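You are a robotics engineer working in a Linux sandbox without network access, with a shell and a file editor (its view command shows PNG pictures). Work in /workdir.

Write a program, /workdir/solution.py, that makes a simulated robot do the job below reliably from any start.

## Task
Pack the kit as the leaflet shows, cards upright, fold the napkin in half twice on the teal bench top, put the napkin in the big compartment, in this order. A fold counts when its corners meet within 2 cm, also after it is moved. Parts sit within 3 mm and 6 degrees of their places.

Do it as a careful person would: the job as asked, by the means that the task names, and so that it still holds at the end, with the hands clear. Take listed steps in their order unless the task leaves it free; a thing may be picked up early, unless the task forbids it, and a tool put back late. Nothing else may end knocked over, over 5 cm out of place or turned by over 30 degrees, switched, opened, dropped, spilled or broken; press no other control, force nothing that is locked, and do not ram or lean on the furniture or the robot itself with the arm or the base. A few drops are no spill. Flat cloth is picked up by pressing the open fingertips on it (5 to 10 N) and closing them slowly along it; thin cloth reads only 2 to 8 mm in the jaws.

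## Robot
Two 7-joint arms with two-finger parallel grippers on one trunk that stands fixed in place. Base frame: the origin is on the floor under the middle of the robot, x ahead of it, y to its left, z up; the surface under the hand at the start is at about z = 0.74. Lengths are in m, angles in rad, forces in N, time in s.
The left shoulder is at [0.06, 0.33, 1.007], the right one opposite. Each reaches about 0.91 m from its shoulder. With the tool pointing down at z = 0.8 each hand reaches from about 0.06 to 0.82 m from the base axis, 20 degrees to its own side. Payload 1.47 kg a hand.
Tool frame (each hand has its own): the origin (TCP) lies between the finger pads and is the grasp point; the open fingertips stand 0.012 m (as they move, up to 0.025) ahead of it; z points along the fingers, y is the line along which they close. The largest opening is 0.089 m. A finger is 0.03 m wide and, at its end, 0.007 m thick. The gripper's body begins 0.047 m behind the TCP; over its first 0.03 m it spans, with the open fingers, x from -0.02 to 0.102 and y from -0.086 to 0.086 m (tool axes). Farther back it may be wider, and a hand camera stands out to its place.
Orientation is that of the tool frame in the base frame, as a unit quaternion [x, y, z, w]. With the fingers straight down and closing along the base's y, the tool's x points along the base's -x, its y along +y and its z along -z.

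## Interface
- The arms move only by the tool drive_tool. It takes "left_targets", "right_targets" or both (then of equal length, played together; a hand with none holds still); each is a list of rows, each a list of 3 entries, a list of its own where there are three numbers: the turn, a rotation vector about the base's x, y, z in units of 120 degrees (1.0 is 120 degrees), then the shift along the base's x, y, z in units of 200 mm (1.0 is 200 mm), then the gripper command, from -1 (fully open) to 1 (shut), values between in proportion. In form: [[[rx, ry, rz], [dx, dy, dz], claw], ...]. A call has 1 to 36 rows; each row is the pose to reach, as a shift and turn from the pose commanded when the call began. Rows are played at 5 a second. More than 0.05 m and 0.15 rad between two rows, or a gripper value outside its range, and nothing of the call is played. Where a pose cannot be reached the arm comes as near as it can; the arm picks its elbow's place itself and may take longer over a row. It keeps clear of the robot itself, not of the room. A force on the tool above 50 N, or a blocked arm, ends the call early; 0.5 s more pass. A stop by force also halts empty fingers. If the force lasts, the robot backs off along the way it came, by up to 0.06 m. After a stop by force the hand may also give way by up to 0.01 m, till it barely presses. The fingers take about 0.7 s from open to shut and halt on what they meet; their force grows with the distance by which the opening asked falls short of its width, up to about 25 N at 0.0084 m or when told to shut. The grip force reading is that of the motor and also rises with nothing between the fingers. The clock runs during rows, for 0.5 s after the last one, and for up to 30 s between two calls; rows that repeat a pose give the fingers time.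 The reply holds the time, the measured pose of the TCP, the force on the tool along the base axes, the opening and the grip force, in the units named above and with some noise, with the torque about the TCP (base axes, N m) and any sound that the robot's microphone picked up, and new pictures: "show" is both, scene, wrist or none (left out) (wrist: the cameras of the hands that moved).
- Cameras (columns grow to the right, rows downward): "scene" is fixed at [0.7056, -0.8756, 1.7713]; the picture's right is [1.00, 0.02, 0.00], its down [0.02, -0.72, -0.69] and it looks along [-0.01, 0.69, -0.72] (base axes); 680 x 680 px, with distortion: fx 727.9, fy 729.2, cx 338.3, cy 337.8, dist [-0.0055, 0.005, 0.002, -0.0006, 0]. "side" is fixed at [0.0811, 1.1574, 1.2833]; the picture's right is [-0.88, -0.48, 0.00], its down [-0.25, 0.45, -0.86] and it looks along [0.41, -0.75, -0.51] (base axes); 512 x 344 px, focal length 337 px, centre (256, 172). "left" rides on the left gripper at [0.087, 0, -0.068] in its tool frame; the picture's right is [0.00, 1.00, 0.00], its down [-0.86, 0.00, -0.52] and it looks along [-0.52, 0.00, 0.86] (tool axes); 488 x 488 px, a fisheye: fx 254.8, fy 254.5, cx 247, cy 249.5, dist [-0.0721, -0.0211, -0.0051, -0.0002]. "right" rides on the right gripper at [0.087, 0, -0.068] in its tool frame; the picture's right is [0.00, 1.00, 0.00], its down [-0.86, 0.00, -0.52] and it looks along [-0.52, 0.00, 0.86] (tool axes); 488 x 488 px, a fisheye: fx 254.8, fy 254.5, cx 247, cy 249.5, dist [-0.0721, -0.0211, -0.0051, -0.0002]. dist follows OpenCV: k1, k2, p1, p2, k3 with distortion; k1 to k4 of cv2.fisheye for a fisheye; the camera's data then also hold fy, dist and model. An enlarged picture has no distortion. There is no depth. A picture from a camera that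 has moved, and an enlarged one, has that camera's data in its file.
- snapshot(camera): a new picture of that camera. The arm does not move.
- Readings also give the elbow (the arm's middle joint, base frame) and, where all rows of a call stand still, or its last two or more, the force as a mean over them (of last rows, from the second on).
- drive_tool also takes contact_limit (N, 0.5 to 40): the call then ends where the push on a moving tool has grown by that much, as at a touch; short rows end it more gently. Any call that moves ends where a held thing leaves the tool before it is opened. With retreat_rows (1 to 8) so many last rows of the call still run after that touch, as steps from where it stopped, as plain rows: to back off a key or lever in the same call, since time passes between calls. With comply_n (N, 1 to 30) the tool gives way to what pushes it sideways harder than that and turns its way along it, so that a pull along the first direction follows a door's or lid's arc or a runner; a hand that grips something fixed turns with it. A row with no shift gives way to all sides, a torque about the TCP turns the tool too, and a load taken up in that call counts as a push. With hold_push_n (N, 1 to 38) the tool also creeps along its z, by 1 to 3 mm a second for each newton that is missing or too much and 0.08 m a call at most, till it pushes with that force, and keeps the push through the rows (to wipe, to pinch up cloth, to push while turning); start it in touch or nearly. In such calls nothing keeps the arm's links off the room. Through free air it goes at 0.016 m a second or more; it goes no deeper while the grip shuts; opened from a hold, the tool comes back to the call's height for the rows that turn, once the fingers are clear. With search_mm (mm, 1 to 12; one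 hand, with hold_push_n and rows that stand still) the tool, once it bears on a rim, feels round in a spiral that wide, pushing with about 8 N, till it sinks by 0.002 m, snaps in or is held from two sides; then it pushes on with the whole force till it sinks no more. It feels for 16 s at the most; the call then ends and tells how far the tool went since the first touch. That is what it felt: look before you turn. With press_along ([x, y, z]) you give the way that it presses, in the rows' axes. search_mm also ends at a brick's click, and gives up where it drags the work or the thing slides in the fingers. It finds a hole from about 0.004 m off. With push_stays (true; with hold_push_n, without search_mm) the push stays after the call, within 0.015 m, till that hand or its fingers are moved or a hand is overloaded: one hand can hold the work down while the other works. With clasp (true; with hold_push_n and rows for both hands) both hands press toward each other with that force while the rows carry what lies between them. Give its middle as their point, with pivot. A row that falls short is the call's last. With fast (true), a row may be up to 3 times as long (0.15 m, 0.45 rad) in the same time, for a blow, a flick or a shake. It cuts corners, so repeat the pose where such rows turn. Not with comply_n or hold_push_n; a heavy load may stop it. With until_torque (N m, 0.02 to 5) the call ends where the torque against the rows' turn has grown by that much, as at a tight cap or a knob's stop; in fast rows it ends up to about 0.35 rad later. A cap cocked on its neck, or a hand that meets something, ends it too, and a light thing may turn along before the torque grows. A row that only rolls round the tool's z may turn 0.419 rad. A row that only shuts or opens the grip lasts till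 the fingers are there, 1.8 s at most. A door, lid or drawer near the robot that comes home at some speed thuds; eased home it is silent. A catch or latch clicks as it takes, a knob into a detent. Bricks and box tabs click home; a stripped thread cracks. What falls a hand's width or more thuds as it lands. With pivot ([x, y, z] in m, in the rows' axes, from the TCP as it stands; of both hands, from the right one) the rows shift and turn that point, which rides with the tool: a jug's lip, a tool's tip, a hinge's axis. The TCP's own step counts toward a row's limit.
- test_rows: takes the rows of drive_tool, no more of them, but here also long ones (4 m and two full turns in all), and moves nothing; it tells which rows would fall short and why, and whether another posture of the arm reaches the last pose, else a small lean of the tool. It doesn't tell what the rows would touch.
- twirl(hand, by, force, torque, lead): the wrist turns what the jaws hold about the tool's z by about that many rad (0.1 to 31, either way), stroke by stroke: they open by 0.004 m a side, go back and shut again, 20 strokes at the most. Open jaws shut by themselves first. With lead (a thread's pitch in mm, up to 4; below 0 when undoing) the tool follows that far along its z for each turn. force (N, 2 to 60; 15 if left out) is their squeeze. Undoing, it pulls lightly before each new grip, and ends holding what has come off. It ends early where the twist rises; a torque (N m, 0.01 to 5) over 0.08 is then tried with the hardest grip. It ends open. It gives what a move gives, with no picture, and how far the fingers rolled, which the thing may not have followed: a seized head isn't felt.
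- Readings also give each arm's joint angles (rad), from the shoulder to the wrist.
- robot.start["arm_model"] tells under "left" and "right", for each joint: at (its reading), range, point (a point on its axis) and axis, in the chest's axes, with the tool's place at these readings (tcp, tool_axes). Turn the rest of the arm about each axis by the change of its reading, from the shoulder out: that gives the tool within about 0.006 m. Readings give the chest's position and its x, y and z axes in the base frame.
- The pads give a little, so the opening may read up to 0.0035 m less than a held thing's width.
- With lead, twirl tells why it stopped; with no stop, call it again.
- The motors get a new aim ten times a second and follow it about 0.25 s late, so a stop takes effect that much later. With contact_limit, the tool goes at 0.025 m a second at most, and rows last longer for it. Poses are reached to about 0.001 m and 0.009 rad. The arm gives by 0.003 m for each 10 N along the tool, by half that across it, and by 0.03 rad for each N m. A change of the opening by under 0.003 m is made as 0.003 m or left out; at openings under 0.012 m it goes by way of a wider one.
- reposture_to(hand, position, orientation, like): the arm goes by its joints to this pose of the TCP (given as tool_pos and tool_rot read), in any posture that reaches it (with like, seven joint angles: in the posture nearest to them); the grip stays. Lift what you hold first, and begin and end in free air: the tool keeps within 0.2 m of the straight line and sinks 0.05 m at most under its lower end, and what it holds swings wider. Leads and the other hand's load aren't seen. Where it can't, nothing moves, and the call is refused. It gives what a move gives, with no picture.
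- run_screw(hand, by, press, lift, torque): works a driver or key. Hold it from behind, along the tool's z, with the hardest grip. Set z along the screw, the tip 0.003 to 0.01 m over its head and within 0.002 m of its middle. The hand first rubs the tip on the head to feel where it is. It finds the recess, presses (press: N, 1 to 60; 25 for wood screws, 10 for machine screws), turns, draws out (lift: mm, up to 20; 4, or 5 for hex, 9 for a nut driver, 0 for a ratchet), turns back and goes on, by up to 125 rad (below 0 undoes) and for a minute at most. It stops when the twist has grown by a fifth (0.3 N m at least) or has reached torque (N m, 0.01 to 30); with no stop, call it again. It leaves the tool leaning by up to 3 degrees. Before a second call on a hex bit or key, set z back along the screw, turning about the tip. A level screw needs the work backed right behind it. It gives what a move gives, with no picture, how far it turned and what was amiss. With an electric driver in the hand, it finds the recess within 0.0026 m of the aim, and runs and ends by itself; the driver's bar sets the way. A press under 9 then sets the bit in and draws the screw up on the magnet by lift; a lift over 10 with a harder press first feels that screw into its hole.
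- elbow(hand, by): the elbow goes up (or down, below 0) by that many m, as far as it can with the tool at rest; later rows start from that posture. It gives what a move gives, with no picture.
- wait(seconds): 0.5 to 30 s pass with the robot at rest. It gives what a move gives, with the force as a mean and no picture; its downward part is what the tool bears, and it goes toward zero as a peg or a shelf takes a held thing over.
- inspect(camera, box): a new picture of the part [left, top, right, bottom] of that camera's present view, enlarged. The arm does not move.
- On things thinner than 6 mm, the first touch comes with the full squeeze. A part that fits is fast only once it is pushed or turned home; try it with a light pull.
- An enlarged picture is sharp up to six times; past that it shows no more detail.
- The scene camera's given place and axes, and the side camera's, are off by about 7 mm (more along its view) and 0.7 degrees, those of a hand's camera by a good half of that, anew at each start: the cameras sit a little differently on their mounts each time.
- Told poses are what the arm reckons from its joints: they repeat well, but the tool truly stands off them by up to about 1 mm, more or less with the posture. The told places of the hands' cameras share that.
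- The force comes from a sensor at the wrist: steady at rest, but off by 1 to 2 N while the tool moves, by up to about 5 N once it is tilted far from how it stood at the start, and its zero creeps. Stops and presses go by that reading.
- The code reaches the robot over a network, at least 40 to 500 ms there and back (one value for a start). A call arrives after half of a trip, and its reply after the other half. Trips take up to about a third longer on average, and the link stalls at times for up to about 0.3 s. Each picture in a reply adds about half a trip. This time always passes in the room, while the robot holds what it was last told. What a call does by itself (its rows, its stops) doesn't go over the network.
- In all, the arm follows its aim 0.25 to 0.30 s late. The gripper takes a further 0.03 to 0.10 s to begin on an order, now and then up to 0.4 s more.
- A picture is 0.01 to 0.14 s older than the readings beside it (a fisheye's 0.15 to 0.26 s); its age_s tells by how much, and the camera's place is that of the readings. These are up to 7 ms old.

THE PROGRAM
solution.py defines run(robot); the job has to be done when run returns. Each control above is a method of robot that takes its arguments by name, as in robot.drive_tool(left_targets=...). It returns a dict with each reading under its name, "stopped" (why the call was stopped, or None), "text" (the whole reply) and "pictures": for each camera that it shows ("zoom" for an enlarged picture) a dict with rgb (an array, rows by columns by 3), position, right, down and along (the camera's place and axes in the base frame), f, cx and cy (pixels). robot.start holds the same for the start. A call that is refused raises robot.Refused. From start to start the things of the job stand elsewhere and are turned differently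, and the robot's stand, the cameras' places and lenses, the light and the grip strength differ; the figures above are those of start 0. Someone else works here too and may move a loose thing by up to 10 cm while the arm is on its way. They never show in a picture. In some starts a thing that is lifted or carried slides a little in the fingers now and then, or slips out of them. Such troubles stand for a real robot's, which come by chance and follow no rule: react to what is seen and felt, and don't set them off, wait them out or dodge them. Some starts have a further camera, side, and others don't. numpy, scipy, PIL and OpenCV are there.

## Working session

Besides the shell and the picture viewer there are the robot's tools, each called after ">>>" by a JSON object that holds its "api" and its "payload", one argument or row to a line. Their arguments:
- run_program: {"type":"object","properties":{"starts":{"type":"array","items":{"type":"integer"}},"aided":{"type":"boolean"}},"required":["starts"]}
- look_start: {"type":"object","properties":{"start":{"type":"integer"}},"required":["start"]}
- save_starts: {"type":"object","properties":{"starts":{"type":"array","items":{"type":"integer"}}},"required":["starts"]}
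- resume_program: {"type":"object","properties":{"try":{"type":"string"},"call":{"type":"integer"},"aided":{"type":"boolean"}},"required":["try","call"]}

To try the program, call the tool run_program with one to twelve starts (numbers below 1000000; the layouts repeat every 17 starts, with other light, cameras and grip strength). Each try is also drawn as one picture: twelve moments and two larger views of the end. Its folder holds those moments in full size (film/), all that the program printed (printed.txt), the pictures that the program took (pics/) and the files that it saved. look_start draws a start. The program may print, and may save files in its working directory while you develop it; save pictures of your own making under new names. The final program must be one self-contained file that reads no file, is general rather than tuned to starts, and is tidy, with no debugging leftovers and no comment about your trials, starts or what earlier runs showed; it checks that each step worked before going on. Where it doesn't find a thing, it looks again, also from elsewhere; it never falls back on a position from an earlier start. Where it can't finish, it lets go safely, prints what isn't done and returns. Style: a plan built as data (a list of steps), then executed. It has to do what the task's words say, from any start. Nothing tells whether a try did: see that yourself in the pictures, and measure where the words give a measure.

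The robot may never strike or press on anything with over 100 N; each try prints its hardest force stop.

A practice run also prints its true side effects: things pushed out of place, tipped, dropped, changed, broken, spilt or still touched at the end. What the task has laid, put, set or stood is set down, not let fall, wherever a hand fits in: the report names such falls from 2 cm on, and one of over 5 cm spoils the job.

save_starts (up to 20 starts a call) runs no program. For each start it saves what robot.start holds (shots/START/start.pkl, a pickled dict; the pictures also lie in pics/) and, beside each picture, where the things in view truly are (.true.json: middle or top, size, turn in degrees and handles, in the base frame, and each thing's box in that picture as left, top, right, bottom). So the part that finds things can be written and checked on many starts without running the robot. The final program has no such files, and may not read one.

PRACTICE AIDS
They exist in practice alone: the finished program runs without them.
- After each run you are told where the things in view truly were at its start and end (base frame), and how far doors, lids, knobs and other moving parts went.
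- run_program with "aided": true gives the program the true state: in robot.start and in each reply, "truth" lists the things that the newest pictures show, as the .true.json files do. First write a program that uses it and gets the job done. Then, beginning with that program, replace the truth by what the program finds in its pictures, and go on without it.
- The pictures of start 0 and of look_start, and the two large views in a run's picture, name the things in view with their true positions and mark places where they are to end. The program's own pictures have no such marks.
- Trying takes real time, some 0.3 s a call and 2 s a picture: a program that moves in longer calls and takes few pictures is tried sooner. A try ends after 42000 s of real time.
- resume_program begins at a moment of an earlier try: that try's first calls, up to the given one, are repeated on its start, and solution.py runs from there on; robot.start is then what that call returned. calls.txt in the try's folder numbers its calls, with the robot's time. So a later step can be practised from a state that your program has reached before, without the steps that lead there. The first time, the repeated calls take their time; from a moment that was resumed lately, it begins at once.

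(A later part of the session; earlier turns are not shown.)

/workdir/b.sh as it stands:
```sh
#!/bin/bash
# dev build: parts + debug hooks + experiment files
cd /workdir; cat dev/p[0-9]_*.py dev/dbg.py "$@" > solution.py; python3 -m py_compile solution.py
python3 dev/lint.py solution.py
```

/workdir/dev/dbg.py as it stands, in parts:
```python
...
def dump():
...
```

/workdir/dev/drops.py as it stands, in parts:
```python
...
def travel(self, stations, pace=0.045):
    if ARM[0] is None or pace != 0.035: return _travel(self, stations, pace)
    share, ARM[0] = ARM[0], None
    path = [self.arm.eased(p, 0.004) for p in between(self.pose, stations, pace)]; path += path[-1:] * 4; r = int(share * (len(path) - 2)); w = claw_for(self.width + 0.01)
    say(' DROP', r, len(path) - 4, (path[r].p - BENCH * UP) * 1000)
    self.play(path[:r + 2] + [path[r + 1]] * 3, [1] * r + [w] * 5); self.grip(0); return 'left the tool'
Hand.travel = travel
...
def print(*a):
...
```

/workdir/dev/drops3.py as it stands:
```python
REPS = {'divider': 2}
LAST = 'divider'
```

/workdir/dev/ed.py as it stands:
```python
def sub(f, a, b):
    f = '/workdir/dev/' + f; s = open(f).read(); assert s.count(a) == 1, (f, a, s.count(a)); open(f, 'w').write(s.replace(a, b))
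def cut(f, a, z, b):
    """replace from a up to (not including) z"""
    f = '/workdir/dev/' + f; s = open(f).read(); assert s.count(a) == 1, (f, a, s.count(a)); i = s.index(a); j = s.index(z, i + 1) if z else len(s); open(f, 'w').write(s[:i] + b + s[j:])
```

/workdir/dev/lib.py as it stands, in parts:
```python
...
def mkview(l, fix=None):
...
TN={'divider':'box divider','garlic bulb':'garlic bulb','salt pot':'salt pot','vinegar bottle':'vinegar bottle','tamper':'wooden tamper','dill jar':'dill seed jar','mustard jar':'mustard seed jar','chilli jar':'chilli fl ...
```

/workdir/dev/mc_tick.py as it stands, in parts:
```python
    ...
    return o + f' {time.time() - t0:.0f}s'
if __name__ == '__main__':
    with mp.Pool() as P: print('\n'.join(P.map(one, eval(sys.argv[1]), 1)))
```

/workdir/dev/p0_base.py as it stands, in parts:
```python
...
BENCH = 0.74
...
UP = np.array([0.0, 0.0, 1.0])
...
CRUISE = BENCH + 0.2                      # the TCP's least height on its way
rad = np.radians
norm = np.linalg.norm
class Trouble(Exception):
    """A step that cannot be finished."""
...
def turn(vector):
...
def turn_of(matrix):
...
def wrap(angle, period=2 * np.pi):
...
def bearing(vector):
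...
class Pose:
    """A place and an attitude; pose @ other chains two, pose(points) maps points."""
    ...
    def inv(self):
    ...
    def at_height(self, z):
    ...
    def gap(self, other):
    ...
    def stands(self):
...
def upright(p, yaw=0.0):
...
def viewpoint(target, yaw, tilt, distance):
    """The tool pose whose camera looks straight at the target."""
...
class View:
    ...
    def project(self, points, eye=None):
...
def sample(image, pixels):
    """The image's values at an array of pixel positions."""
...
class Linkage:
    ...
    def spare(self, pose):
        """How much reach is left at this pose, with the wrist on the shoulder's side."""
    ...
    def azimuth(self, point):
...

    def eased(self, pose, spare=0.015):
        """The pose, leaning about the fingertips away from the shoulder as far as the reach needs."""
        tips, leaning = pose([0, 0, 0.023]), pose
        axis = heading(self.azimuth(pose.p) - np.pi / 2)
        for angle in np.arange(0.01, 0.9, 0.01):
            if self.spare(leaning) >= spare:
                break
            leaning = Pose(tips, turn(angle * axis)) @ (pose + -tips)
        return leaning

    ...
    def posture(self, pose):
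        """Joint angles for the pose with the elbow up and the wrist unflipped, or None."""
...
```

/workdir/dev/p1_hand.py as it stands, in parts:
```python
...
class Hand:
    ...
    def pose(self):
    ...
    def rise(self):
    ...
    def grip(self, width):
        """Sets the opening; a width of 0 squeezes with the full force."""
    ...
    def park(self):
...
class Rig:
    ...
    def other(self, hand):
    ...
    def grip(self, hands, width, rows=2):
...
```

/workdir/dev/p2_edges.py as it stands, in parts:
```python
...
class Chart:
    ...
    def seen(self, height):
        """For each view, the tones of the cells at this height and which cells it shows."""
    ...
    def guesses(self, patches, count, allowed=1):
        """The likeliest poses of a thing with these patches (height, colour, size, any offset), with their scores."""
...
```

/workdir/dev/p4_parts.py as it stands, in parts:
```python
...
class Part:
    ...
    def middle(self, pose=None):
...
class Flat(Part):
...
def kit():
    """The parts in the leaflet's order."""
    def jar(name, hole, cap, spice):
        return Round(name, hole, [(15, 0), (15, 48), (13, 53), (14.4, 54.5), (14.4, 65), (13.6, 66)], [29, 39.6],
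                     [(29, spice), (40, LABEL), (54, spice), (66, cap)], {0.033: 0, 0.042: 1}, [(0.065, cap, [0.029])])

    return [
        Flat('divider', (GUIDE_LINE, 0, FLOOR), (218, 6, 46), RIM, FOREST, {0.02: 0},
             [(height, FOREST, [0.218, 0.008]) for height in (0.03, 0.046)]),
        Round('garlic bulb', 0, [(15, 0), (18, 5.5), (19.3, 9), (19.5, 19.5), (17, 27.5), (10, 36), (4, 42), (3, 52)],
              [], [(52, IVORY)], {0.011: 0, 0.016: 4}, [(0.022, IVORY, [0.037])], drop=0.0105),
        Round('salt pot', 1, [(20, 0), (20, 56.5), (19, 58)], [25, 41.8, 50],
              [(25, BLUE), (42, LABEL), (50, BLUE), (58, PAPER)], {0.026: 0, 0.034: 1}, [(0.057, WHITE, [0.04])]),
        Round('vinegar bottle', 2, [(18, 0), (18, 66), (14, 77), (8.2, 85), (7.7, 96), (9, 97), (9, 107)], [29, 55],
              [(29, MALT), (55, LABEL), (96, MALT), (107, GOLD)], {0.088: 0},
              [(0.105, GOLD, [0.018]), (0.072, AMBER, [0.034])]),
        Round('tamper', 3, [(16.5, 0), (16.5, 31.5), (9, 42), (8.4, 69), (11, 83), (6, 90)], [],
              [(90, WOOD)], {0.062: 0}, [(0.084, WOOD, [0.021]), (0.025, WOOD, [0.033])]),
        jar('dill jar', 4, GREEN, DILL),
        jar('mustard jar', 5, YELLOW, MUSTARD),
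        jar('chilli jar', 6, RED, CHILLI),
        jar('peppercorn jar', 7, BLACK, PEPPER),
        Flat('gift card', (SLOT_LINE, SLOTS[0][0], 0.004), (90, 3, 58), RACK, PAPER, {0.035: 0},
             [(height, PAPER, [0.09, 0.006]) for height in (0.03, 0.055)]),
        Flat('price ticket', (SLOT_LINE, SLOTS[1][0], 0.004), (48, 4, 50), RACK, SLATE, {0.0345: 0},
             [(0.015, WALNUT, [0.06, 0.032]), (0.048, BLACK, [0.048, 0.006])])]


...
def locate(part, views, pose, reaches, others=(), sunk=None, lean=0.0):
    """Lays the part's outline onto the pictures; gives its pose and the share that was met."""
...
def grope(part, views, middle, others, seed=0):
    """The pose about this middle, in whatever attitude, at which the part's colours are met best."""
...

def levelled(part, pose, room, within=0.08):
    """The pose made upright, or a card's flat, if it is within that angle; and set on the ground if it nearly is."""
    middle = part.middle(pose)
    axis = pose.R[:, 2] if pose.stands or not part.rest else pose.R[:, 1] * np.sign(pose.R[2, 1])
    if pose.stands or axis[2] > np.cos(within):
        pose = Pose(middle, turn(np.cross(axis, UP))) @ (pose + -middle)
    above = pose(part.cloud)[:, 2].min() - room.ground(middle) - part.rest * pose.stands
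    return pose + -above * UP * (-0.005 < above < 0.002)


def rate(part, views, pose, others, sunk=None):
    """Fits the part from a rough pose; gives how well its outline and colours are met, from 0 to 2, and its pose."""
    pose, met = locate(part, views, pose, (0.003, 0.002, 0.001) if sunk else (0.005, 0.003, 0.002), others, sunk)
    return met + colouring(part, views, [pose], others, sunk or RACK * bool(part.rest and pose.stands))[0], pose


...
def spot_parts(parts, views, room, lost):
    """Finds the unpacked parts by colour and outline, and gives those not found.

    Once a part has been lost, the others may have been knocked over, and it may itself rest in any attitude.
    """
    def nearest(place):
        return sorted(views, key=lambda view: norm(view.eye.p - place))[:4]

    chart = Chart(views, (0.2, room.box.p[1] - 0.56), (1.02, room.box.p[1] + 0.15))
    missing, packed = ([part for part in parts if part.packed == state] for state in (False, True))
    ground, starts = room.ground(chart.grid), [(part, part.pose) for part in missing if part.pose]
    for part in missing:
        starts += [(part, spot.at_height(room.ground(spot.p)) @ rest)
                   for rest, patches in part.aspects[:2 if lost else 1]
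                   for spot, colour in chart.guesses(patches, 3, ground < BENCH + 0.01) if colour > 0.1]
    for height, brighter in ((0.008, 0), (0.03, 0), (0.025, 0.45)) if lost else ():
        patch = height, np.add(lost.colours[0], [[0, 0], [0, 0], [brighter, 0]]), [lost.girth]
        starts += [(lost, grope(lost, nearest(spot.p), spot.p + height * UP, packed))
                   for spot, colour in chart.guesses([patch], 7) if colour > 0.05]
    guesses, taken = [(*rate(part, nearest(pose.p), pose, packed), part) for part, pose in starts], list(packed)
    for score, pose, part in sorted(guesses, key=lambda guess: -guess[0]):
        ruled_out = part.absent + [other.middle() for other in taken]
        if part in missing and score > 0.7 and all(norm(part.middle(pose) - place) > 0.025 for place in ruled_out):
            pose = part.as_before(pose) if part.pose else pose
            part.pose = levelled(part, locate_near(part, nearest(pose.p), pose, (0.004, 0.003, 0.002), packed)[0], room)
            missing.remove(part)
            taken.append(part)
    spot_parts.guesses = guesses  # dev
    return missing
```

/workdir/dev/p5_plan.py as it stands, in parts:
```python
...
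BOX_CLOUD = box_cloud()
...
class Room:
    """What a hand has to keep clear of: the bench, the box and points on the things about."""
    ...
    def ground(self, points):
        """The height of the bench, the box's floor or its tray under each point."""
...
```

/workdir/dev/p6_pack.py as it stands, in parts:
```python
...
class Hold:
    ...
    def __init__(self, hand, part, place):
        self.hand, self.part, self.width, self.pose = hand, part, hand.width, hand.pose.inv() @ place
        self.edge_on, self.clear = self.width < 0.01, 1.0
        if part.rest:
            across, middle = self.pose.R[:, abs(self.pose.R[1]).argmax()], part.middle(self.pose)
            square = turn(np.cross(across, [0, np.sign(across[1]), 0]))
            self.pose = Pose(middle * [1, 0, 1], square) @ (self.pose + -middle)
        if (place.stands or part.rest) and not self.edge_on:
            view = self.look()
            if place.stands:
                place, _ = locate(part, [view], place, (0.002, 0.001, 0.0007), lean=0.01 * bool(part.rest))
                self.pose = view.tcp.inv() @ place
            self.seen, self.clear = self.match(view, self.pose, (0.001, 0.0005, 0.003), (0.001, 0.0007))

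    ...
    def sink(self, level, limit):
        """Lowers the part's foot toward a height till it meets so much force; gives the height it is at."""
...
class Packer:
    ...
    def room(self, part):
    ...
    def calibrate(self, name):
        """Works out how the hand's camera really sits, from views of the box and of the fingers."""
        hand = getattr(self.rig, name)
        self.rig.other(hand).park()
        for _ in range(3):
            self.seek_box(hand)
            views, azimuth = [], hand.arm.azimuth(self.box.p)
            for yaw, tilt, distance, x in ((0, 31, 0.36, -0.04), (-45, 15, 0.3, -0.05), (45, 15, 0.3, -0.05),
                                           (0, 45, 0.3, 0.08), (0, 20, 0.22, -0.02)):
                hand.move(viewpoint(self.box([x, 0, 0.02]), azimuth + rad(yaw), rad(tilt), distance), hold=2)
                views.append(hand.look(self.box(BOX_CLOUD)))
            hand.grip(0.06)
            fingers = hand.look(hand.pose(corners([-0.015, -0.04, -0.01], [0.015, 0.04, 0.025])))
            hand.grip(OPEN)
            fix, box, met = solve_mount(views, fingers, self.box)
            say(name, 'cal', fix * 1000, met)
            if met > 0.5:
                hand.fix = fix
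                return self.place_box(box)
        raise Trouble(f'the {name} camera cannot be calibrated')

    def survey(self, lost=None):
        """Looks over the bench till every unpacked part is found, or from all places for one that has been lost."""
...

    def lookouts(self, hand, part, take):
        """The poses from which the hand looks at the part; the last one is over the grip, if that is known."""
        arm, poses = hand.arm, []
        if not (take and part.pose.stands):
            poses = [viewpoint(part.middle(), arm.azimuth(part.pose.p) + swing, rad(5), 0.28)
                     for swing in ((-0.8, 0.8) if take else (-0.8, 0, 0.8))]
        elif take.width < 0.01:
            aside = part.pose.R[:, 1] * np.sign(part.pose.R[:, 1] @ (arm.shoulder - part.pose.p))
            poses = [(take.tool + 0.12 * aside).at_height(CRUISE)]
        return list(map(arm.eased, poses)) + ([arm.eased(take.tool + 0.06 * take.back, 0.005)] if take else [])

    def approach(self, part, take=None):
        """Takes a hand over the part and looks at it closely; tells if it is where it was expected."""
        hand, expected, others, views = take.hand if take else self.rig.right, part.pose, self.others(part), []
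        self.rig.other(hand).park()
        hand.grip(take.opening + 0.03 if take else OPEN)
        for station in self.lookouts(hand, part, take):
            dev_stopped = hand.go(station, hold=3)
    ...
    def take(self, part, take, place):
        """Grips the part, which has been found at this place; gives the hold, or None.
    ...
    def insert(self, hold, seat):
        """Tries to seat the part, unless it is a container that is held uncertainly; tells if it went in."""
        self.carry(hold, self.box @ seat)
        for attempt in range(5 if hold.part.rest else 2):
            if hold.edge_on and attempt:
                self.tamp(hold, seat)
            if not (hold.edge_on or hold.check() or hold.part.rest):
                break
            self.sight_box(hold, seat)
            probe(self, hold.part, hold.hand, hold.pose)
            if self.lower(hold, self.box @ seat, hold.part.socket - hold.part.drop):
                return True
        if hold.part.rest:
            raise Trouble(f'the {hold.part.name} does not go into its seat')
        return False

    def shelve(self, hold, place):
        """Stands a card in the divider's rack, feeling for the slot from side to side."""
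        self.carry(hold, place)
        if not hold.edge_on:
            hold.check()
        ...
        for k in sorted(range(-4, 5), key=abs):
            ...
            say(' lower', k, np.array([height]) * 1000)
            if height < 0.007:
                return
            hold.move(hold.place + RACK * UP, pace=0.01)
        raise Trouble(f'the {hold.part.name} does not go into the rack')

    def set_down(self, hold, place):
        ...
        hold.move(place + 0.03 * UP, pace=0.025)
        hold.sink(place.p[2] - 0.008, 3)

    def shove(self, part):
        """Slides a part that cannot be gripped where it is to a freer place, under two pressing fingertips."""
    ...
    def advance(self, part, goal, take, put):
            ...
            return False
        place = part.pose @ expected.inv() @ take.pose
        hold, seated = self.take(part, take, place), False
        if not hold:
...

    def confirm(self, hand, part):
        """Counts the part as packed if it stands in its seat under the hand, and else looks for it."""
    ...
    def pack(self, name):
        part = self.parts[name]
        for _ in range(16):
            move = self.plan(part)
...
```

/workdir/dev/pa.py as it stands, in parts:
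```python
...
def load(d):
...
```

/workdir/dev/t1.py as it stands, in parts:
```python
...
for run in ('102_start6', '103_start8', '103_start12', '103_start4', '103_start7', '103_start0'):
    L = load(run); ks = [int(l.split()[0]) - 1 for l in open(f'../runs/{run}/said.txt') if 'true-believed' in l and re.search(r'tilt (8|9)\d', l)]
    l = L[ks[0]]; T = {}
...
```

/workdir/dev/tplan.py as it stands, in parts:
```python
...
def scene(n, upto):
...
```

View /tmp/m1.png

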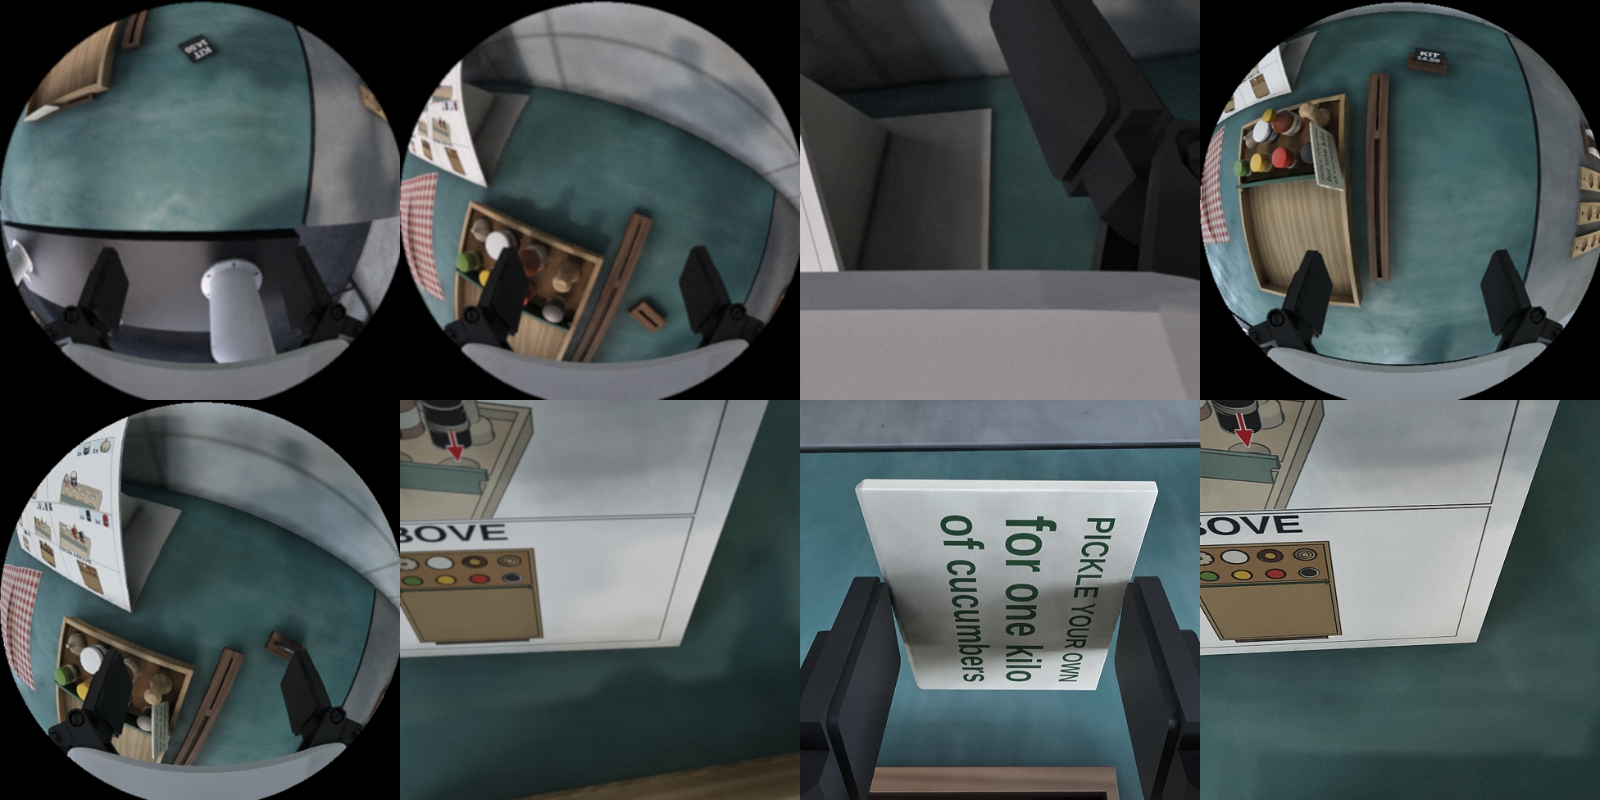

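```bash
cd /workdir && grep -h "STOP" runs/104_*/said.txt | grep -v "changed by\|left the tool" | sed -E 's/^ *[0-9]+ +STOP [0-9]+ stopped in row [0-9]+ //; s/the commanded.* (play<)+/ /' | sort | uniq -c | sort -rn | cut -c1-200 | head; cat > dev/tlost2.py <<'E'
from lib import *
import lib, multiprocessing as mp, re, os
cv2.setNumThreads(1)
def things(r): return {t['name']: t for t in (r['truth']['things'] if isinstance(r['truth'], dict) else r['truth'])}
if not os.path.exists('set104.pkl'):
    S = []
    for run in sorted(glob.glob('/workdir/runs/10[34]_*')):
        L = load(run); heads = [(int(l.split()[0]), l) for l in open(run + '/said.txt') if ' == ' in l]; seen = []
        for i, l in enumerate(L):
            if 'box' not in l: continue
            name = [n for n in TN if n in [h for k, h in heads if k <= i][-1]][0]; T = {}
            for m in L[i - 7:i + 1]: T.update(things(m))
            if name not in ('divider', 'gift card', 'price ticket') or TN[name] not in T: continue
            if len(l['packed']) != list(TN).index(name): continue
            c = np.array(T[TN[name]]['centre'])
            if c[2] > 0.9 or any(norm(c - s) < 0.01 for s in seen): continue
            seen.append(c); S.append(dict(run=run[-11:], i=i, name=name, T=T, box=l['box'], views=L[i - 7:i + 1]))
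    pickle.dump(S, open('set104.pkl', 'wb'))
S = pickle.load(open('set104.pkl', 'rb'))
def one(i):
    o = S[i]; n = o['name']; K = {p.name: p for p in kit()}; box = Pose(*o['box']); t0 = time.time()
    for m, p in K.items():
        t = o['T'].get(TN[m]); p.pose = box @ p.seat
        if t and t['tilt'] < 10 and m != n:
            p.pose = upright(np.array(t['centre']) - p.height / 2 * UP, rad(t['yaw'])); p.packed = norm(p.pose.p - box(p.seat.p)) < 0.005
    K = {m: p for m, p in K.items() if m == n or p.packed}
    V = [mkview(l) for l in o['views']]; p = K[n]; t = o['T'][TN[n]]
    missing = spot_parts(list(K.values()), V, Room(box, box(BOX_CLOUD)), p)
    G = [(g[0], norm(p.middle(g[1]) - t['centre']), box.inv()(p.middle(g[1]))) for g in spot_parts.guesses if g[2] is p]
    false = max([g for g in G if g[1] > 0.03] + [(0, 0, np.zeros(3))], key=lambda g: g[0])
    return i, o['run'], n[:4], t['tilt'], round(norm(p.middle() - t['centre']) * 1000), round(max([g[0] for g in G if g[1] < 0.03] + [0]), 2), round(false[0], 2), (false[2] * 1000).round(), (box.inv()(t['centre']) * 1000).round()
if __name__ == '__main__':
    with mp.Pool() as P: R = P.map(one, eval(sys.argv[1]) if len(sys.argv) > 1 else range(len(S)), 1)
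    print(len(R), sum(r[4] < 15 for r in R), 'true', np.percentile([r[5] for r in R], [10, 50]), 'false', np.percentile([r[6] for r in R], [50, 90, 100]))
    for r in R:
        if r[4] >= 15 or r[5] - r[6] < 0.25: print(*r)
E
cd dev; python3 - <<'E'
from ed import *
f='p4_parts.py'
sub(f,'''    Once a part has been lost, the others may have been knocked over, and it may itself rest in any attitude.
''','''    Once a part has been lost, the others may have been knocked over, and it may itself rest in any attitude;
    but a card does not roll behind the box, where the leaflet stands.
''')
sub(f,'''        starts += [(lost, grope(lost, nearest(spot.p), spot.p + height * UP, packed))
                   for spot, colour in chart.guesses([patch], 7) if colour > 0.05]
''','''        behind = (room.box.inv()(chart.grid)[..., :2] > [0.18, -0.11]).all(-1) & bool(lost.rest)
        starts += [(lost, grope(lost, nearest(spot.p), spot.p + height * UP, packed))
                   for spot, colour in chart.guesses([patch], 7, ~behind) if colour > 0.05]
''')
E
time OMP_NUM_THREADS=1 timeout 560 python3 tlost2.py
```

```text
      7 (right hand): the arm was blocked;  move<travel<travel<travel
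      2 (right hand): the arm was blocked (hand on something outside);  move<travel<travel<travel
      2 (right hand): the arm was blocked (forearm on something outside);  move<travel<travel<travel
      1 (right hand): the force on the tool passed its limit at 50 N (the readings are from after the play<play<move<travel<travel<travel
      1 (right hand): the arm was blocked (hand on something outside);  move<unwind<travel<travel
      1 (left hand): the force on the tool passed its limit at 50 N (the readings are from after the  play<play<move<go<approach<advance
47 44 true [1.13 1.61] false [0.99 1.07 1.17]
2 /103_start0 pric 90 1 1.04 0.99 [ 340. -478.   38.] [ -91. -187.   28.]
5 /103_start4 divi 70 44 0.66 0.73 [  55. -110.   35.] [ 42. -67.  38.]
11 /103_start5 pric 90 532 0 0.94 [ 384. -579.   27.] [  48. -176.   28.]
13 /103_start8 gift 1 5 1.05 0.97 [-396. -504.   35.] [-149.   13.   35.]
16 /103_start9 pric 60 13 1.19 1.07 [ 190. -455.   33.] [ -81. -140.   13.]
22 104_start10 gift 8 6 1.18 1.05 [-294. -540.   22.] [-173.   38.   39.]
23 104_start10 gift 9 30 1.17 0.99 [-343. -548.   12.] [-157.   45.   39.]
28 104_start13 gift 90 7 1.26 1.12 [-293. -539.    2.] [ 121. -129.   39.]
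31 104_start13 pric 90 8 1.11 0.95 [ 419. -461.   30.] [-208.  -58.    2.]
38 104_start15 pric 90 1 1.15 0.97 [ 412. -547.   22.] [-208.  -72.    2.]
40 104_start15 pric 90 2 1.22 1.09 [ 411. -565.   21.] [  21. -217.    2.]
real	5m16.963s
user	10m9.278s
sys	0m3.784s
```

```bash
cd /workdir/dev && python3 - <<'E'
from lib import *
def things(r): return {t['name']: t for t in (r['truth']['things'] if isinstance(r['truth'], dict) else r['truth'])}
for r in ('104_start10','104_start6','104_start13','104_start2'):
    L=load(r); last={}
    for i,l in enumerate(L):
        if 'truth' not in l: continue
        for n in ('gift box','divider rack'):
            t=things(l).get(n)
            if t:
                c=np.array([*t['centre'][:2],t['yaw']/1000])
                if n in last and norm(c-last[n])>0.0035: print(r,i,n,((c-last[n])*1000).round(),l['tag'],l['hand'],l['tcp'][0],np.degrees(l['joints']).round())
                last[n]=c
E
grep -n "" ../runs/104_start10/said.txt | sed -n '/^[0-9]*:118/,/^[0-9]*:124/p' | cut -c1-170 | head -12;  grep -n "" ../runs/104_start13/said.txt | sed -n '/^[0-9]*:137/,/^[0-9]*:146/p' | grep -v "changed by" | cut -c1-170 | head -30
```

```text
104_start10 118 gift box [6. 3. 0.] approach right [0.88 0.03 0.94] [ 28.  79. -17.  23.  13.  23.  45.]
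104_start10 121 gift box [ 8.  5. -1.] approach right [ 0.85 -0.06  0.94] [ 25.  59. -11.  48.   7.  36.  43.]
104_start10 160 gift box [20. 11.  2.] approach right [0.89 0.01 0.95] [ 25.  80. -12.  22.   6.  20.  50.]
104_start10 163 gift box [  7. -33.   2.] approach left [0.89 0.01 0.96] [ 13.  80.  39.  22. -41.  27. -39.]
104_start6 86 gift box [35.  8.  3.] approach right [ 0.9  -0.03  0.96] [ 25.  79. -24.  22.  23.  26.  42.]
104_start13 115 gift box [ 12. -16.   5.] survey right [ 0.29 -0.32  0.99] [-10. -65.  10. 160.  10.  74.  -6.]
188:118 survey [] ['gift card']
189:118   TRUE gift card [-172.7,37.8,39.0] tilt 8 err [-445.6,-38.9,8.2]
190:118 gift card inf
191:118  UNWIND right True [-29.0,35.0,56.0,101.0,-135.0,19.0,154.0] [27.0,26.0,-5.0,114.0,7.0,-29.0,40.0]
192:118   STOP 1 stopped in row 7 (right hand): the arm was blocked; the commanded pose is now the measured one play<play<move<travel<travel<travel
193:119  UNWIND right False [23.0,113.0,-175.0,33.0,38.0,5.0,176.0] [23.0,113.0,-175.0,33.0,38.0,5.0,176.0]
194:119  UNWIND right False [24.0,116.0,-175.0,37.0,39.0,6.0,175.0] [24.0,116.0,-175.0,37.0,39.0,6.0,175.0]
195:120  UNWIND right False [24.0,113.0,-175.0,36.0,28.0,-2.0,176.0] [24.0,113.0,-175.0,36.0,28.0,-2.0,176.0]
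196:120  UNWIND right True [28.0,106.0,-147.0,34.0,45.0,-15.0,128.0] [27.0,60.0,-1.0,48.0,3.0,15.0,16.0]
197:120  UNWIND right False [30.0,110.0,-173.0,23.0,25.0,25.0,132.0] [30.0,110.0,-173.0,23.0,25.0,25.0,132.0]
198:121  pre out of reach: row 6 (row 6: the arm is stretched; short by 0.002 m and 0.122 rad) [4.9,-0.3,-0.6] 1.77 0.93
199:121   true-placed [-438.6,-42.6,8.5] tilt 9
196:137  pre None [-0.6,0.1,-0.2] 0.75 1.32
197:137   true-placed [-0.3,0.2,-0.9] tilt 90
198:137  grip -0.0002 [0.0,-0.0,0.0] 1.00 -0.73
199:138  box [0.4,0.0,0.0,0.0,0.0,-0.5] 0.07 170
200:139  spot 0.95 [13.6,-11.7,0.0]
201:140  box [-0.2,1.9,-0.0,0.0,-0.0,-2.9] 0.66 125
202:140   true-believed [0.2,0.1,0.2] tilt 0
204:140  lower 0 [11.5,11.9,11.5,11.7,11.6] [0.5,0.5]
205:140  tamp -0.12
206:141  box [-0.3,0.2,-0.3,0.0,-0.0,0.9] 0.67 126
207:141   true-believed [-0.2,0.8,0.4] tilt 0
209:141  lower 0 [11.5,11.5,11.4,11.2,11.4] [-0.1,0.1]
210:141  tamp -3.70
211:142  box [0.2,0.4,-0.4,0.0,-0.0,3.2] 0.71 126
212:142   true-believed [-4.4,-7.2,-23.8] tilt 9
214:142  lower 0 [19.8,18.6,19.1,19.8,19.6] [0.3,-0.2]
216:142  tamp 0.70
217:143  box [0.2,-0.1,-0.4,0.0,-0.0,-0.5] 0.68 123
218:143   true-believed [-4.6,-8.6,-23.6] tilt 11
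220:143   STOP 3 stopped in row 4 (left hand): the held thing left the tool; the commanded pose is now the measured one play<play<lower<insert<advance<attempt
221:143   true-placed [-31.3,-11.2,-23.0] tilt 72
222:143  tap False -7.15
223:143   true-placed [-31.3,-11.2,-23.0] tilt 72
224:149  UNWIND right True [-31.0,-14.0,59.0,122.0,12.0,51.0,2.0] [31.0,-7.0,1.0,122.0,-4.0,50.0,14.0]
225:151 survey [] ['gift card']
226:151   TRUE gift card [-204.5,25.5,10.0] tilt 72 err [0.6,-0.1,-1.9]
227:151 gift card inf
228:154  pre None [-0.1,-0.2,0.7] 1.70 1.76
229:154   true-placed [-0.5,-0.2,-1.1] tilt 72
230:154  shove [5.1,-219.9,0.0] l w23+4 sw53 t0 r0 j130,0,32,53
```

```bash
cd /workdir/dev && python3 - <<'E'
from lib import *
def things(r): return {t['name']: t for t in (r['truth']['things'] if isinstance(r['truth'], dict) else r['truth'])}
L=load('104_start2'); ims=[]
def rectify(v, f, w, h, cell=0.0005, z=0.016):
    xs = np.arange(-w / 2, w / 2, cell); ys = np.arange(h / 2, -h / 2, -cell)
    return sample(v.rgb, v.project(f(np.stack([*np.meshgrid(xs, ys), np.full((len(ys), len(xs)), z)], -1))))
t=things(L[16])['box divider']; f=upright([*t['centre'][:2],BENCH],rad(t['yaw']))
for i in (15,88,113,137,146):
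    im=rectify(mkview(L[i]),f,0.44,0.07).copy(); im[70,::8]=(255,0,0); ims.append(im); print(i,L[i]['tag'])
print(f.inv()(things(L[146])['gift card']['centre']), things(L[146])['gift card']['yaw'], np.degrees(bearing(L[146]['tcp'][1][:,1])))
cv2.imwrite('/tmp/m1.png',np.vstack(ims)[...,::-1])
E
grep -A26 "^145" ../runs/104_start2/said.txt | grep -v "changed by" | cut -c1-150 | head -22
```

```text
15 survey
88 survey
113 survey
137 survey
146 look
[-0.06 -0.    0.19] 6.0 178.77667437780372
145  pre None [-0.6,-0.0,1.2] 0.18 1.67
145   true-placed [1.2,0.0,-0.5] tilt 90
146  grip 0.00 [-0.1,-0.8,0.0] 0.84 -1.39
147  held [-0.1,-0.1,-0.0] [-0.2,0.7,0.5] 0.84 0.84 0.84
147   true-believed [0.5,-0.2,1.0] tilt 91
147  lower 0 [11.1]
147  lower -1 [11.3]
147  lower 1 [12.0]
147  lower -2 [11.6]
147  lower 2 [11.5]
147  lower -3 [11.2]
147  lower 3 [11.5]
147  lower -4 [11.3]
147  lower 4 [11.0]
147 TROUBLE the gift card does not go into the rack
148 == price ticket 0 1455
148 price ticket 2.65 r w48+8 sw-7 t10 r0 j56,-1,55,8 | r w48+4 sw-47 t10 r0 j134,-14,28,61 -0.17
149  pre None [-0.0,-1.9,-0.0] 2.64 1.35
```

View /tmp/m1.png

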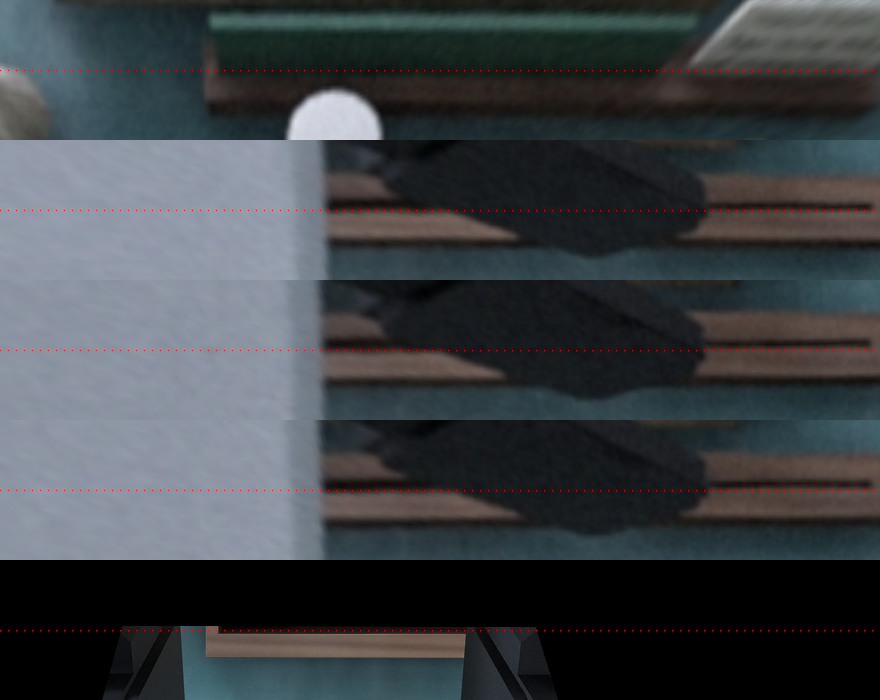

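```bash
cd /workdir/dev && cat > /tmp/t.py <<'E'
from lib import *
def things(r): return {t['name']: t for t in (r['truth']['things'] if isinstance(r['truth'], dict) else r['truth'])}
K={p.name:p for p in kit()}
for r in sorted(glob.glob('/workdir/runs/10[34]_*')):
    L=load(r)
    for i,l in enumerate(L):
        if l.get('part') in ('gift card','price ticket','divider') and l['width']>0.02 and L[i-1]['tag']=='look' and l['tag']=='look' and L[i-2]['tag']=='approach':
            p=K[l['part']]; held=Pose(*l['held']); v0,v=mkview(L[i-1]),mkview(l); t=things(l).get(TN[p.name])
            if t is None or (v0.tcp@held).stands: continue
            q,met=locate(p,[v0],v0.tcp@held,(0.003,0.002,0.001,0.0007)); h2=v0.tcp.inv()@q
            e=lambda h:((np.array(t['centre'])-p.middle(v.tcp@h))*1000).round().astype(int).tolist()
            print(r[-11:].strip('/').replace('_start','_'),i,p.name[:2],e(held),e(h2),np.degrees(turn_of(h2.R@held.R.T)).round().astype(int),round(met,2),t['tilt'],round(np.degrees(wrap(rad(t['yaw'])-bearing(v.tcp.R[:,1]),np.pi/2))))
E
python3 - < /tmp/t.py | tr -s ' ' | tr -d ','
```

```text
103_0 99 gi [0 1 1] [0 0 3] [0 0 0] 0.99 90 -13
103_0 124 pr [0 -1 -1] [0 1 4] [-1 0 0] 0.83 90 27
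103_12 35 di [0 1 1] [0 -1 1] [ 4 0 -1] 0.87 90 -4
103_12 122 pr [0 1 0] [0 0 0] [1 1 0] 0.99 0 0
103_16 196 pr [0 2 -1] [0 1 -3] [0 1 1] 1.0 4 0
103_16 289 pr [1 0 1] [1 -1 3] [ 0 -1 0] 0.99 90 21
103_4 46 di [-1 -3 1] [0 0 1] [1 0 0] 0.89 90 -24
103_4 120 gi [-1 0 0] [-1 -1 1] [0 0 0] 0.96 90 4
103_4 142 pr [1 0 0] [0 -1 2] [-1 0 -2] 0.99 92 -3
103_4 173 pr [0 -2 1] [0 0 5] [-1 0 -1] 0.67 90 -1
103_4 187 pr [-1 -1 0] [0 -2 2] [1 0 1] 1.0 89 2
103_4 201 pr [1 1 1] [1 1 2] [1 0 0] 0.96 90 -14
103_5 35 di [0 1 13] [0 2 13] [-1 1 0] 0.86 90 40
103_5 152 gi [0 1 0] [0 1 1] [0 0 0] 0.99 90 16
103_5 174 pr [0 1 1] [0 0 3] [0 0 0] 0.99 91 -4
103_7 87 gi [0 0 1] [0 0 2] [0 0 0] 0.98 89 21
103_7 98 gi [1 0 0] [1 0 2] [ 0 -1 0] 0.97 90 -18
103_8 113 pr [1 0 1] [1 -1 3] [0 0 0] 1.0 90 36
103_8 120 pr [0 1 1] [1 0 0] [-1 4 -1] 0.69 92 44
103_8 130 pr [0 1 1] [5 -1 0] [-5 5 -6] 0.87 90 -13
103_8 143 pr [1 0 7] [0 1 3] [1 5 0] 0.66 90 18
103_8 153 pr [-1 -1 0] [0 1 4] [ 0 -1 0] 1.0 90 -40
103_8 164 pr [0 -1 1] [-13 -3 -9] [-18 6 -15] 0.54 90 -6
103_8 174 pr [0 -1 -1] [-2 -1 0] [0 0 0] 0.53 91 9
103_9 93 gi [1 1 0] [1 0 2] [0 0 0] 1.0 90 35
104_1 79 gi [-1 0 1] [0 0 2] [0 0 0] 0.97 90 -15
104_1 107 gi [0 0 0] [0 -1 0] [0 0 1] 1.0 89 31
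104_10 78 gi [1 -1 1] [1 -1 1] [0 0 0] 0.98 89 -18
104_10 100 gi [1 1 3] [-1 1 3] [1 0 1] 0.52 89 -3
104_10 220 pr [0 0 0] [0 0 0] [0 2 0] 1.0 1 0
104_10 265 pr [0 0 0] [0 1 0] [0 2 0] 1.0 2 0
104_10 308 pr [0 -1 1] [0 -1 0] [ 0 0 -1] 0.95 0 0
104_10 352 pr [1 0 0] [0 0 0] [ 0 2 -1] 1.0 1 0
104_13 105 gi [-1 0 0] [-1 -1 2] [0 0 0] 0.95 90 20
104_13 130 gi [0 -1 -1] [1 0 2] [ 1 -1 1] 1.0 91 26
104_13 175 gi [1 -1 0] [0 0 2] [0 0 0] 1.0 90 27
104_13 207 pr [0 -1 0] [0 -1 0] [0 1 0] 1.0 1 0
104_13 263 pr [-1 -1 0] [0 0 0] [0 1 1] 1.0 1 0
104_13 289 pr [0 -1 3] [0 -1 1] [0 1 0] 0.84 0 0
104_15 110 gi [1 1 1] [1 0 3] [0 1 0] 0.9 90 -27
104_15 139 gi [1 1 -1] [0 0 -1] [ 0 0 -1] 1.0 90 41
104_15 179 pr [0 2 0] [0 2 0] [0 2 1] 1.0 3 0
104_2 97 gi [0 -1 1] [0 -2 4] [0 1 0] 0.92 90 -30
104_2 146 gi [1 -1 1] [0 0 2] [0 0 1] 0.98 91 7
104_3 94 gi [1 0 1] [1 1 5] [0 0 0] 0.9 90 -39
104_3 207 pr [1 0 1] [1 0 1] [0 2 0] 0.96 0 0
104_6 138 pr [0 0 1] [0 0 1] [0 2 0] 1.0 0 0
```

```bash
cd /workdir/dev && python3 - <<'E'
from ed import *
f='p0_base.py'
sub(f,'''    def eased(self, pose, spare=0.015):
        """The pose, leaning about the fingertips away from the shoulder as far as the reach needs."""
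        tips, leaning = pose([0, 0, 0.023]), pose
''','''    def eased(self, pose, spare=0.015, pivot=(0, 0, 0.023)):
        """The pose, leaning away from the shoulder as far as the reach needs, about the fingertips or another pivot."""
        tips, leaning = pose(pivot), pose
''')
f='p4_parts.py'
sub(f,'''    but a card does not roll behind the box, where the leaflet stands.
''','''    but a card does not roll, so it is not sought behind the box or far to its right.
''')
sub(f,'''        behind = (room.box.inv()(chart.grid)[..., :2] > [0.18, -0.11]).all(-1) & bool(lost.rest)
''','''        x, y, _ = np.moveaxis(room.box.inv()(chart.grid), -1, 0)
        near = ((x < 0.18) | (y < -0.11)) & (y > -0.43) | (not lost.rest)
''')
sub(f,"7, ~behind)","7, near)")
cut(f,'def levelled(','def rate(','''def levelled(part, pose, room, within=None):
    """The pose made upright, or a card's flat, and set on the ground, if it nearly is so."""
    middle = part.middle(pose)
    axis = pose.R[:, 2] if pose.stands or not part.rest else pose.R[:, 1] * np.sign(pose.R[2, 1])
    lies_flat = part.rest and not pose.stands and axis[2] > np.cos(within or 0.011 / part.length)
    if pose.stands or lies_flat:
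        pose = Pose(middle, turn(np.cross(axis, UP))) @ (pose + -middle)
    above = pose(part.cloud)[:, 2].min() - room.ground(middle) - part.rest * pose.stands
    return pose + -above * UP * (-0.005 < above < (0.005 if lies_flat else 0.002))


''')
f='p6_pack.py'
sub(f,'''        self.edge_on, self.clear = self.width < 0.01, 1.0
''','''        self.origin, self.edge_on, self.clear = place, self.width < 0.01, 1.0
''')
sub(f,'''            if place.stands:
                place, _ = locate(part, [view], place, (0.002, 0.001, 0.0007), lean=0.01 * bool(part.rest))
                self.pose = view.tcp.inv() @ place
''','''            place, _ = locate(part, [view], place if place.stands else self.place, (0.002, 0.001, 0.0007),
                              lean=0.01 * bool(part.rest))
            self.pose = view.tcp.inv() @ place
''')
cut(f,'''    def lookouts(''','''        self.rig.other(hand).park()
        hand.grip(take.opening + 0.03''','''    def lookouts(self, hand, part, take):
        """The poses from which the hand looks at the part; the last one is over the grip, if that is known."""
        arm, poses = hand.arm, []
        if not (take and part.pose.stands):
            for swing in (-0.8, 0.8) if take else (-0.8, 0, 0.8):
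                pose = viewpoint(part.middle(), arm.azimuth(part.pose.p) + swing, rad(5), 0.28)
                poses.append(arm.eased(pose, 0.03, pose.inv()(part.middle())))
        elif take.width < 0.01:
            aside = part.pose.R[:, 1] * np.sign(part.pose.R[:, 1] @ (arm.shoulder - part.pose.p))
            poses = [arm.eased((take.tool + 0.12 * aside).at_height(CRUISE))]
        return poses + ([arm.eased(take.tool + 0.06 * take.back, 0.005)] if take else [])

    def approach(self, part, take=None):
        """Takes a hand over the part and looks at it closely; tells if it is where it was expected."""
        hand = take.hand if take else self.rig.left if part.pose.p[1] > 0.05 else self.rig.right
        expected, others, views = part.pose, self.others(part), []
''')
sub(f,'''        """Tries to seat the part, unless it is a container that is held uncertainly; tells if it went in."""
''','''        """Tries to seat the part, unless it is a container that is held uncertainly; if it fails, puts it back."""
''')
sub(f,'''        if hold.part.rest:
            raise Trouble(f'the {hold.part.name} does not go into its seat')
        return False
''','''        self.set_down(hold, hold.origin)
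        return False
''')
sub(f,'''        """Stands a card in the divider's rack, feeling for the slot from side to side."""
''','''        """Stands a card in the divider's rack, feeling for the slot from side to side; if it fails, puts it back."""
''')
sub(f,'''            if height < 0.007:
                return
''','''            if height < 0.007:
                hold.part.pose = place
                return
''')
sub(f,'''        raise Trouble(f'the {hold.part.name} does not go into the rack')
''','''        self.set_down(hold, hold.origin)
''')
sub(f,'''        hold.sink(place.p[2] - 0.008, 3)
''','''        hold.sink(place.p[2] - 0.008, 3)
        hold.part.pose = place
''')
cut(f,'''        place = part.pose @ expected.inv() @ take.pose
''','''    def confirm(''','''        hold, seated = self.take(part, take, part.pose @ expected.inv() @ take.pose), False
        if not hold:
            self.survey(part)
            return False
        if goal.gap(part.seat)[0] < 0.02:
            seated = self.insert(hold, self.box.inv() @ put.pose)
        elif part.rest and abs(goal.R[2, 1]) < 0.5:
            self.shelve(hold, put.pose)
        else:
            self.set_down(hold, put.pose)
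        hand.grip(put.opening if seated else take.width + 0.008)
        hand.rise()
        if part.rest and not seated:
            self.approach(part)
        return seated

''')
sub(f,"for _ in range(16):","for _ in range(24):")
E
awk 'length>120 && !/say\(/' p[0-9]_*.py; python3 - <<'E'
import sys; sys.path.insert(0,'/workdir/dev')
from tplan import *
rig,pk=scene(10,3); part=pk.parts['vinegar bottle']
for xy in ((0.95,-0.3),(0.88,0.03),(0.8,-0.1),(0.85,-0.5),(0.7,-0.2),(0.28,-0.2),(0.36,0.0)):
    part.pose=upright([*xy,BENCH])@part.fallen; h=rig.right
    print(xy,[(round(p.p[2]-BENCH,2), round(h.arm.spare(p),3), None if h.arm.posture(p) is None else np.degrees(h.arm.posture(p))[[1,3,5]].round().tolist()) for p in pk.lookouts(h,part,None)[:2]])
E
```

```text
(0.95, -0.3) [(np.float64(0.18), np.float64(0.032), [54.0, 59.0, 31.0]), (np.float64(0.19), np.float64(0.032), [54.0, 59.0, 28.0])]
(0.88, 0.03) [(np.float64(0.18), np.float64(0.031), [54.0, 58.0, 31.0]), (np.float64(0.19), np.float64(0.03), [55.0, 58.0, 28.0])]
(0.8, -0.1) [(np.float64(0.2), np.float64(0.03), [48.0, 58.0, 55.0]), (np.float64(0.2), np.float64(0.031), [48.0, 58.0, 52.0])]
(0.85, -0.5) [(np.float64(0.19), np.float64(0.03), [49.0, 58.0, 49.0]), (np.float64(0.2), np.float64(0.031), [50.0, 58.0, 46.0])]
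(0.7, -0.2) [(np.float64(0.19), np.float64(0.035), [43.0, 61.0, 73.0]), (np.float64(0.19), np.float64(0.032), [45.0, 59.0, 71.0])]
(0.28, -0.2) [(np.float64(0.19), np.float64(0.393), [-40.0, 157.0, 60.0]), (np.float64(0.19), np.float64(0.388), [-38.0, 156.0, 56.0])]
(0.36, 0.0) [(np.float64(0.19), np.float64(0.23), [0.0, 123.0, 53.0]), (np.float64(0.19), np.float64(0.224), [2.0, 122.0, 52.0])]
```

```bash
cd /workdir && mkdir -p bak/d105 && cp dev/p[0-9]_*.py bak/d105/ && sed -i 's/\[1\] \* r + \[w\] \* 5); self.grip(0)/[1] * r + [w] * 5); self.grip(OPEN); self.grip(0)/' dev/drops.py && ./b.sh dev/pk.py dev/full.py dev/drops.py dev/drops2.py dev/drops3.py
```

```text
(no output)
```

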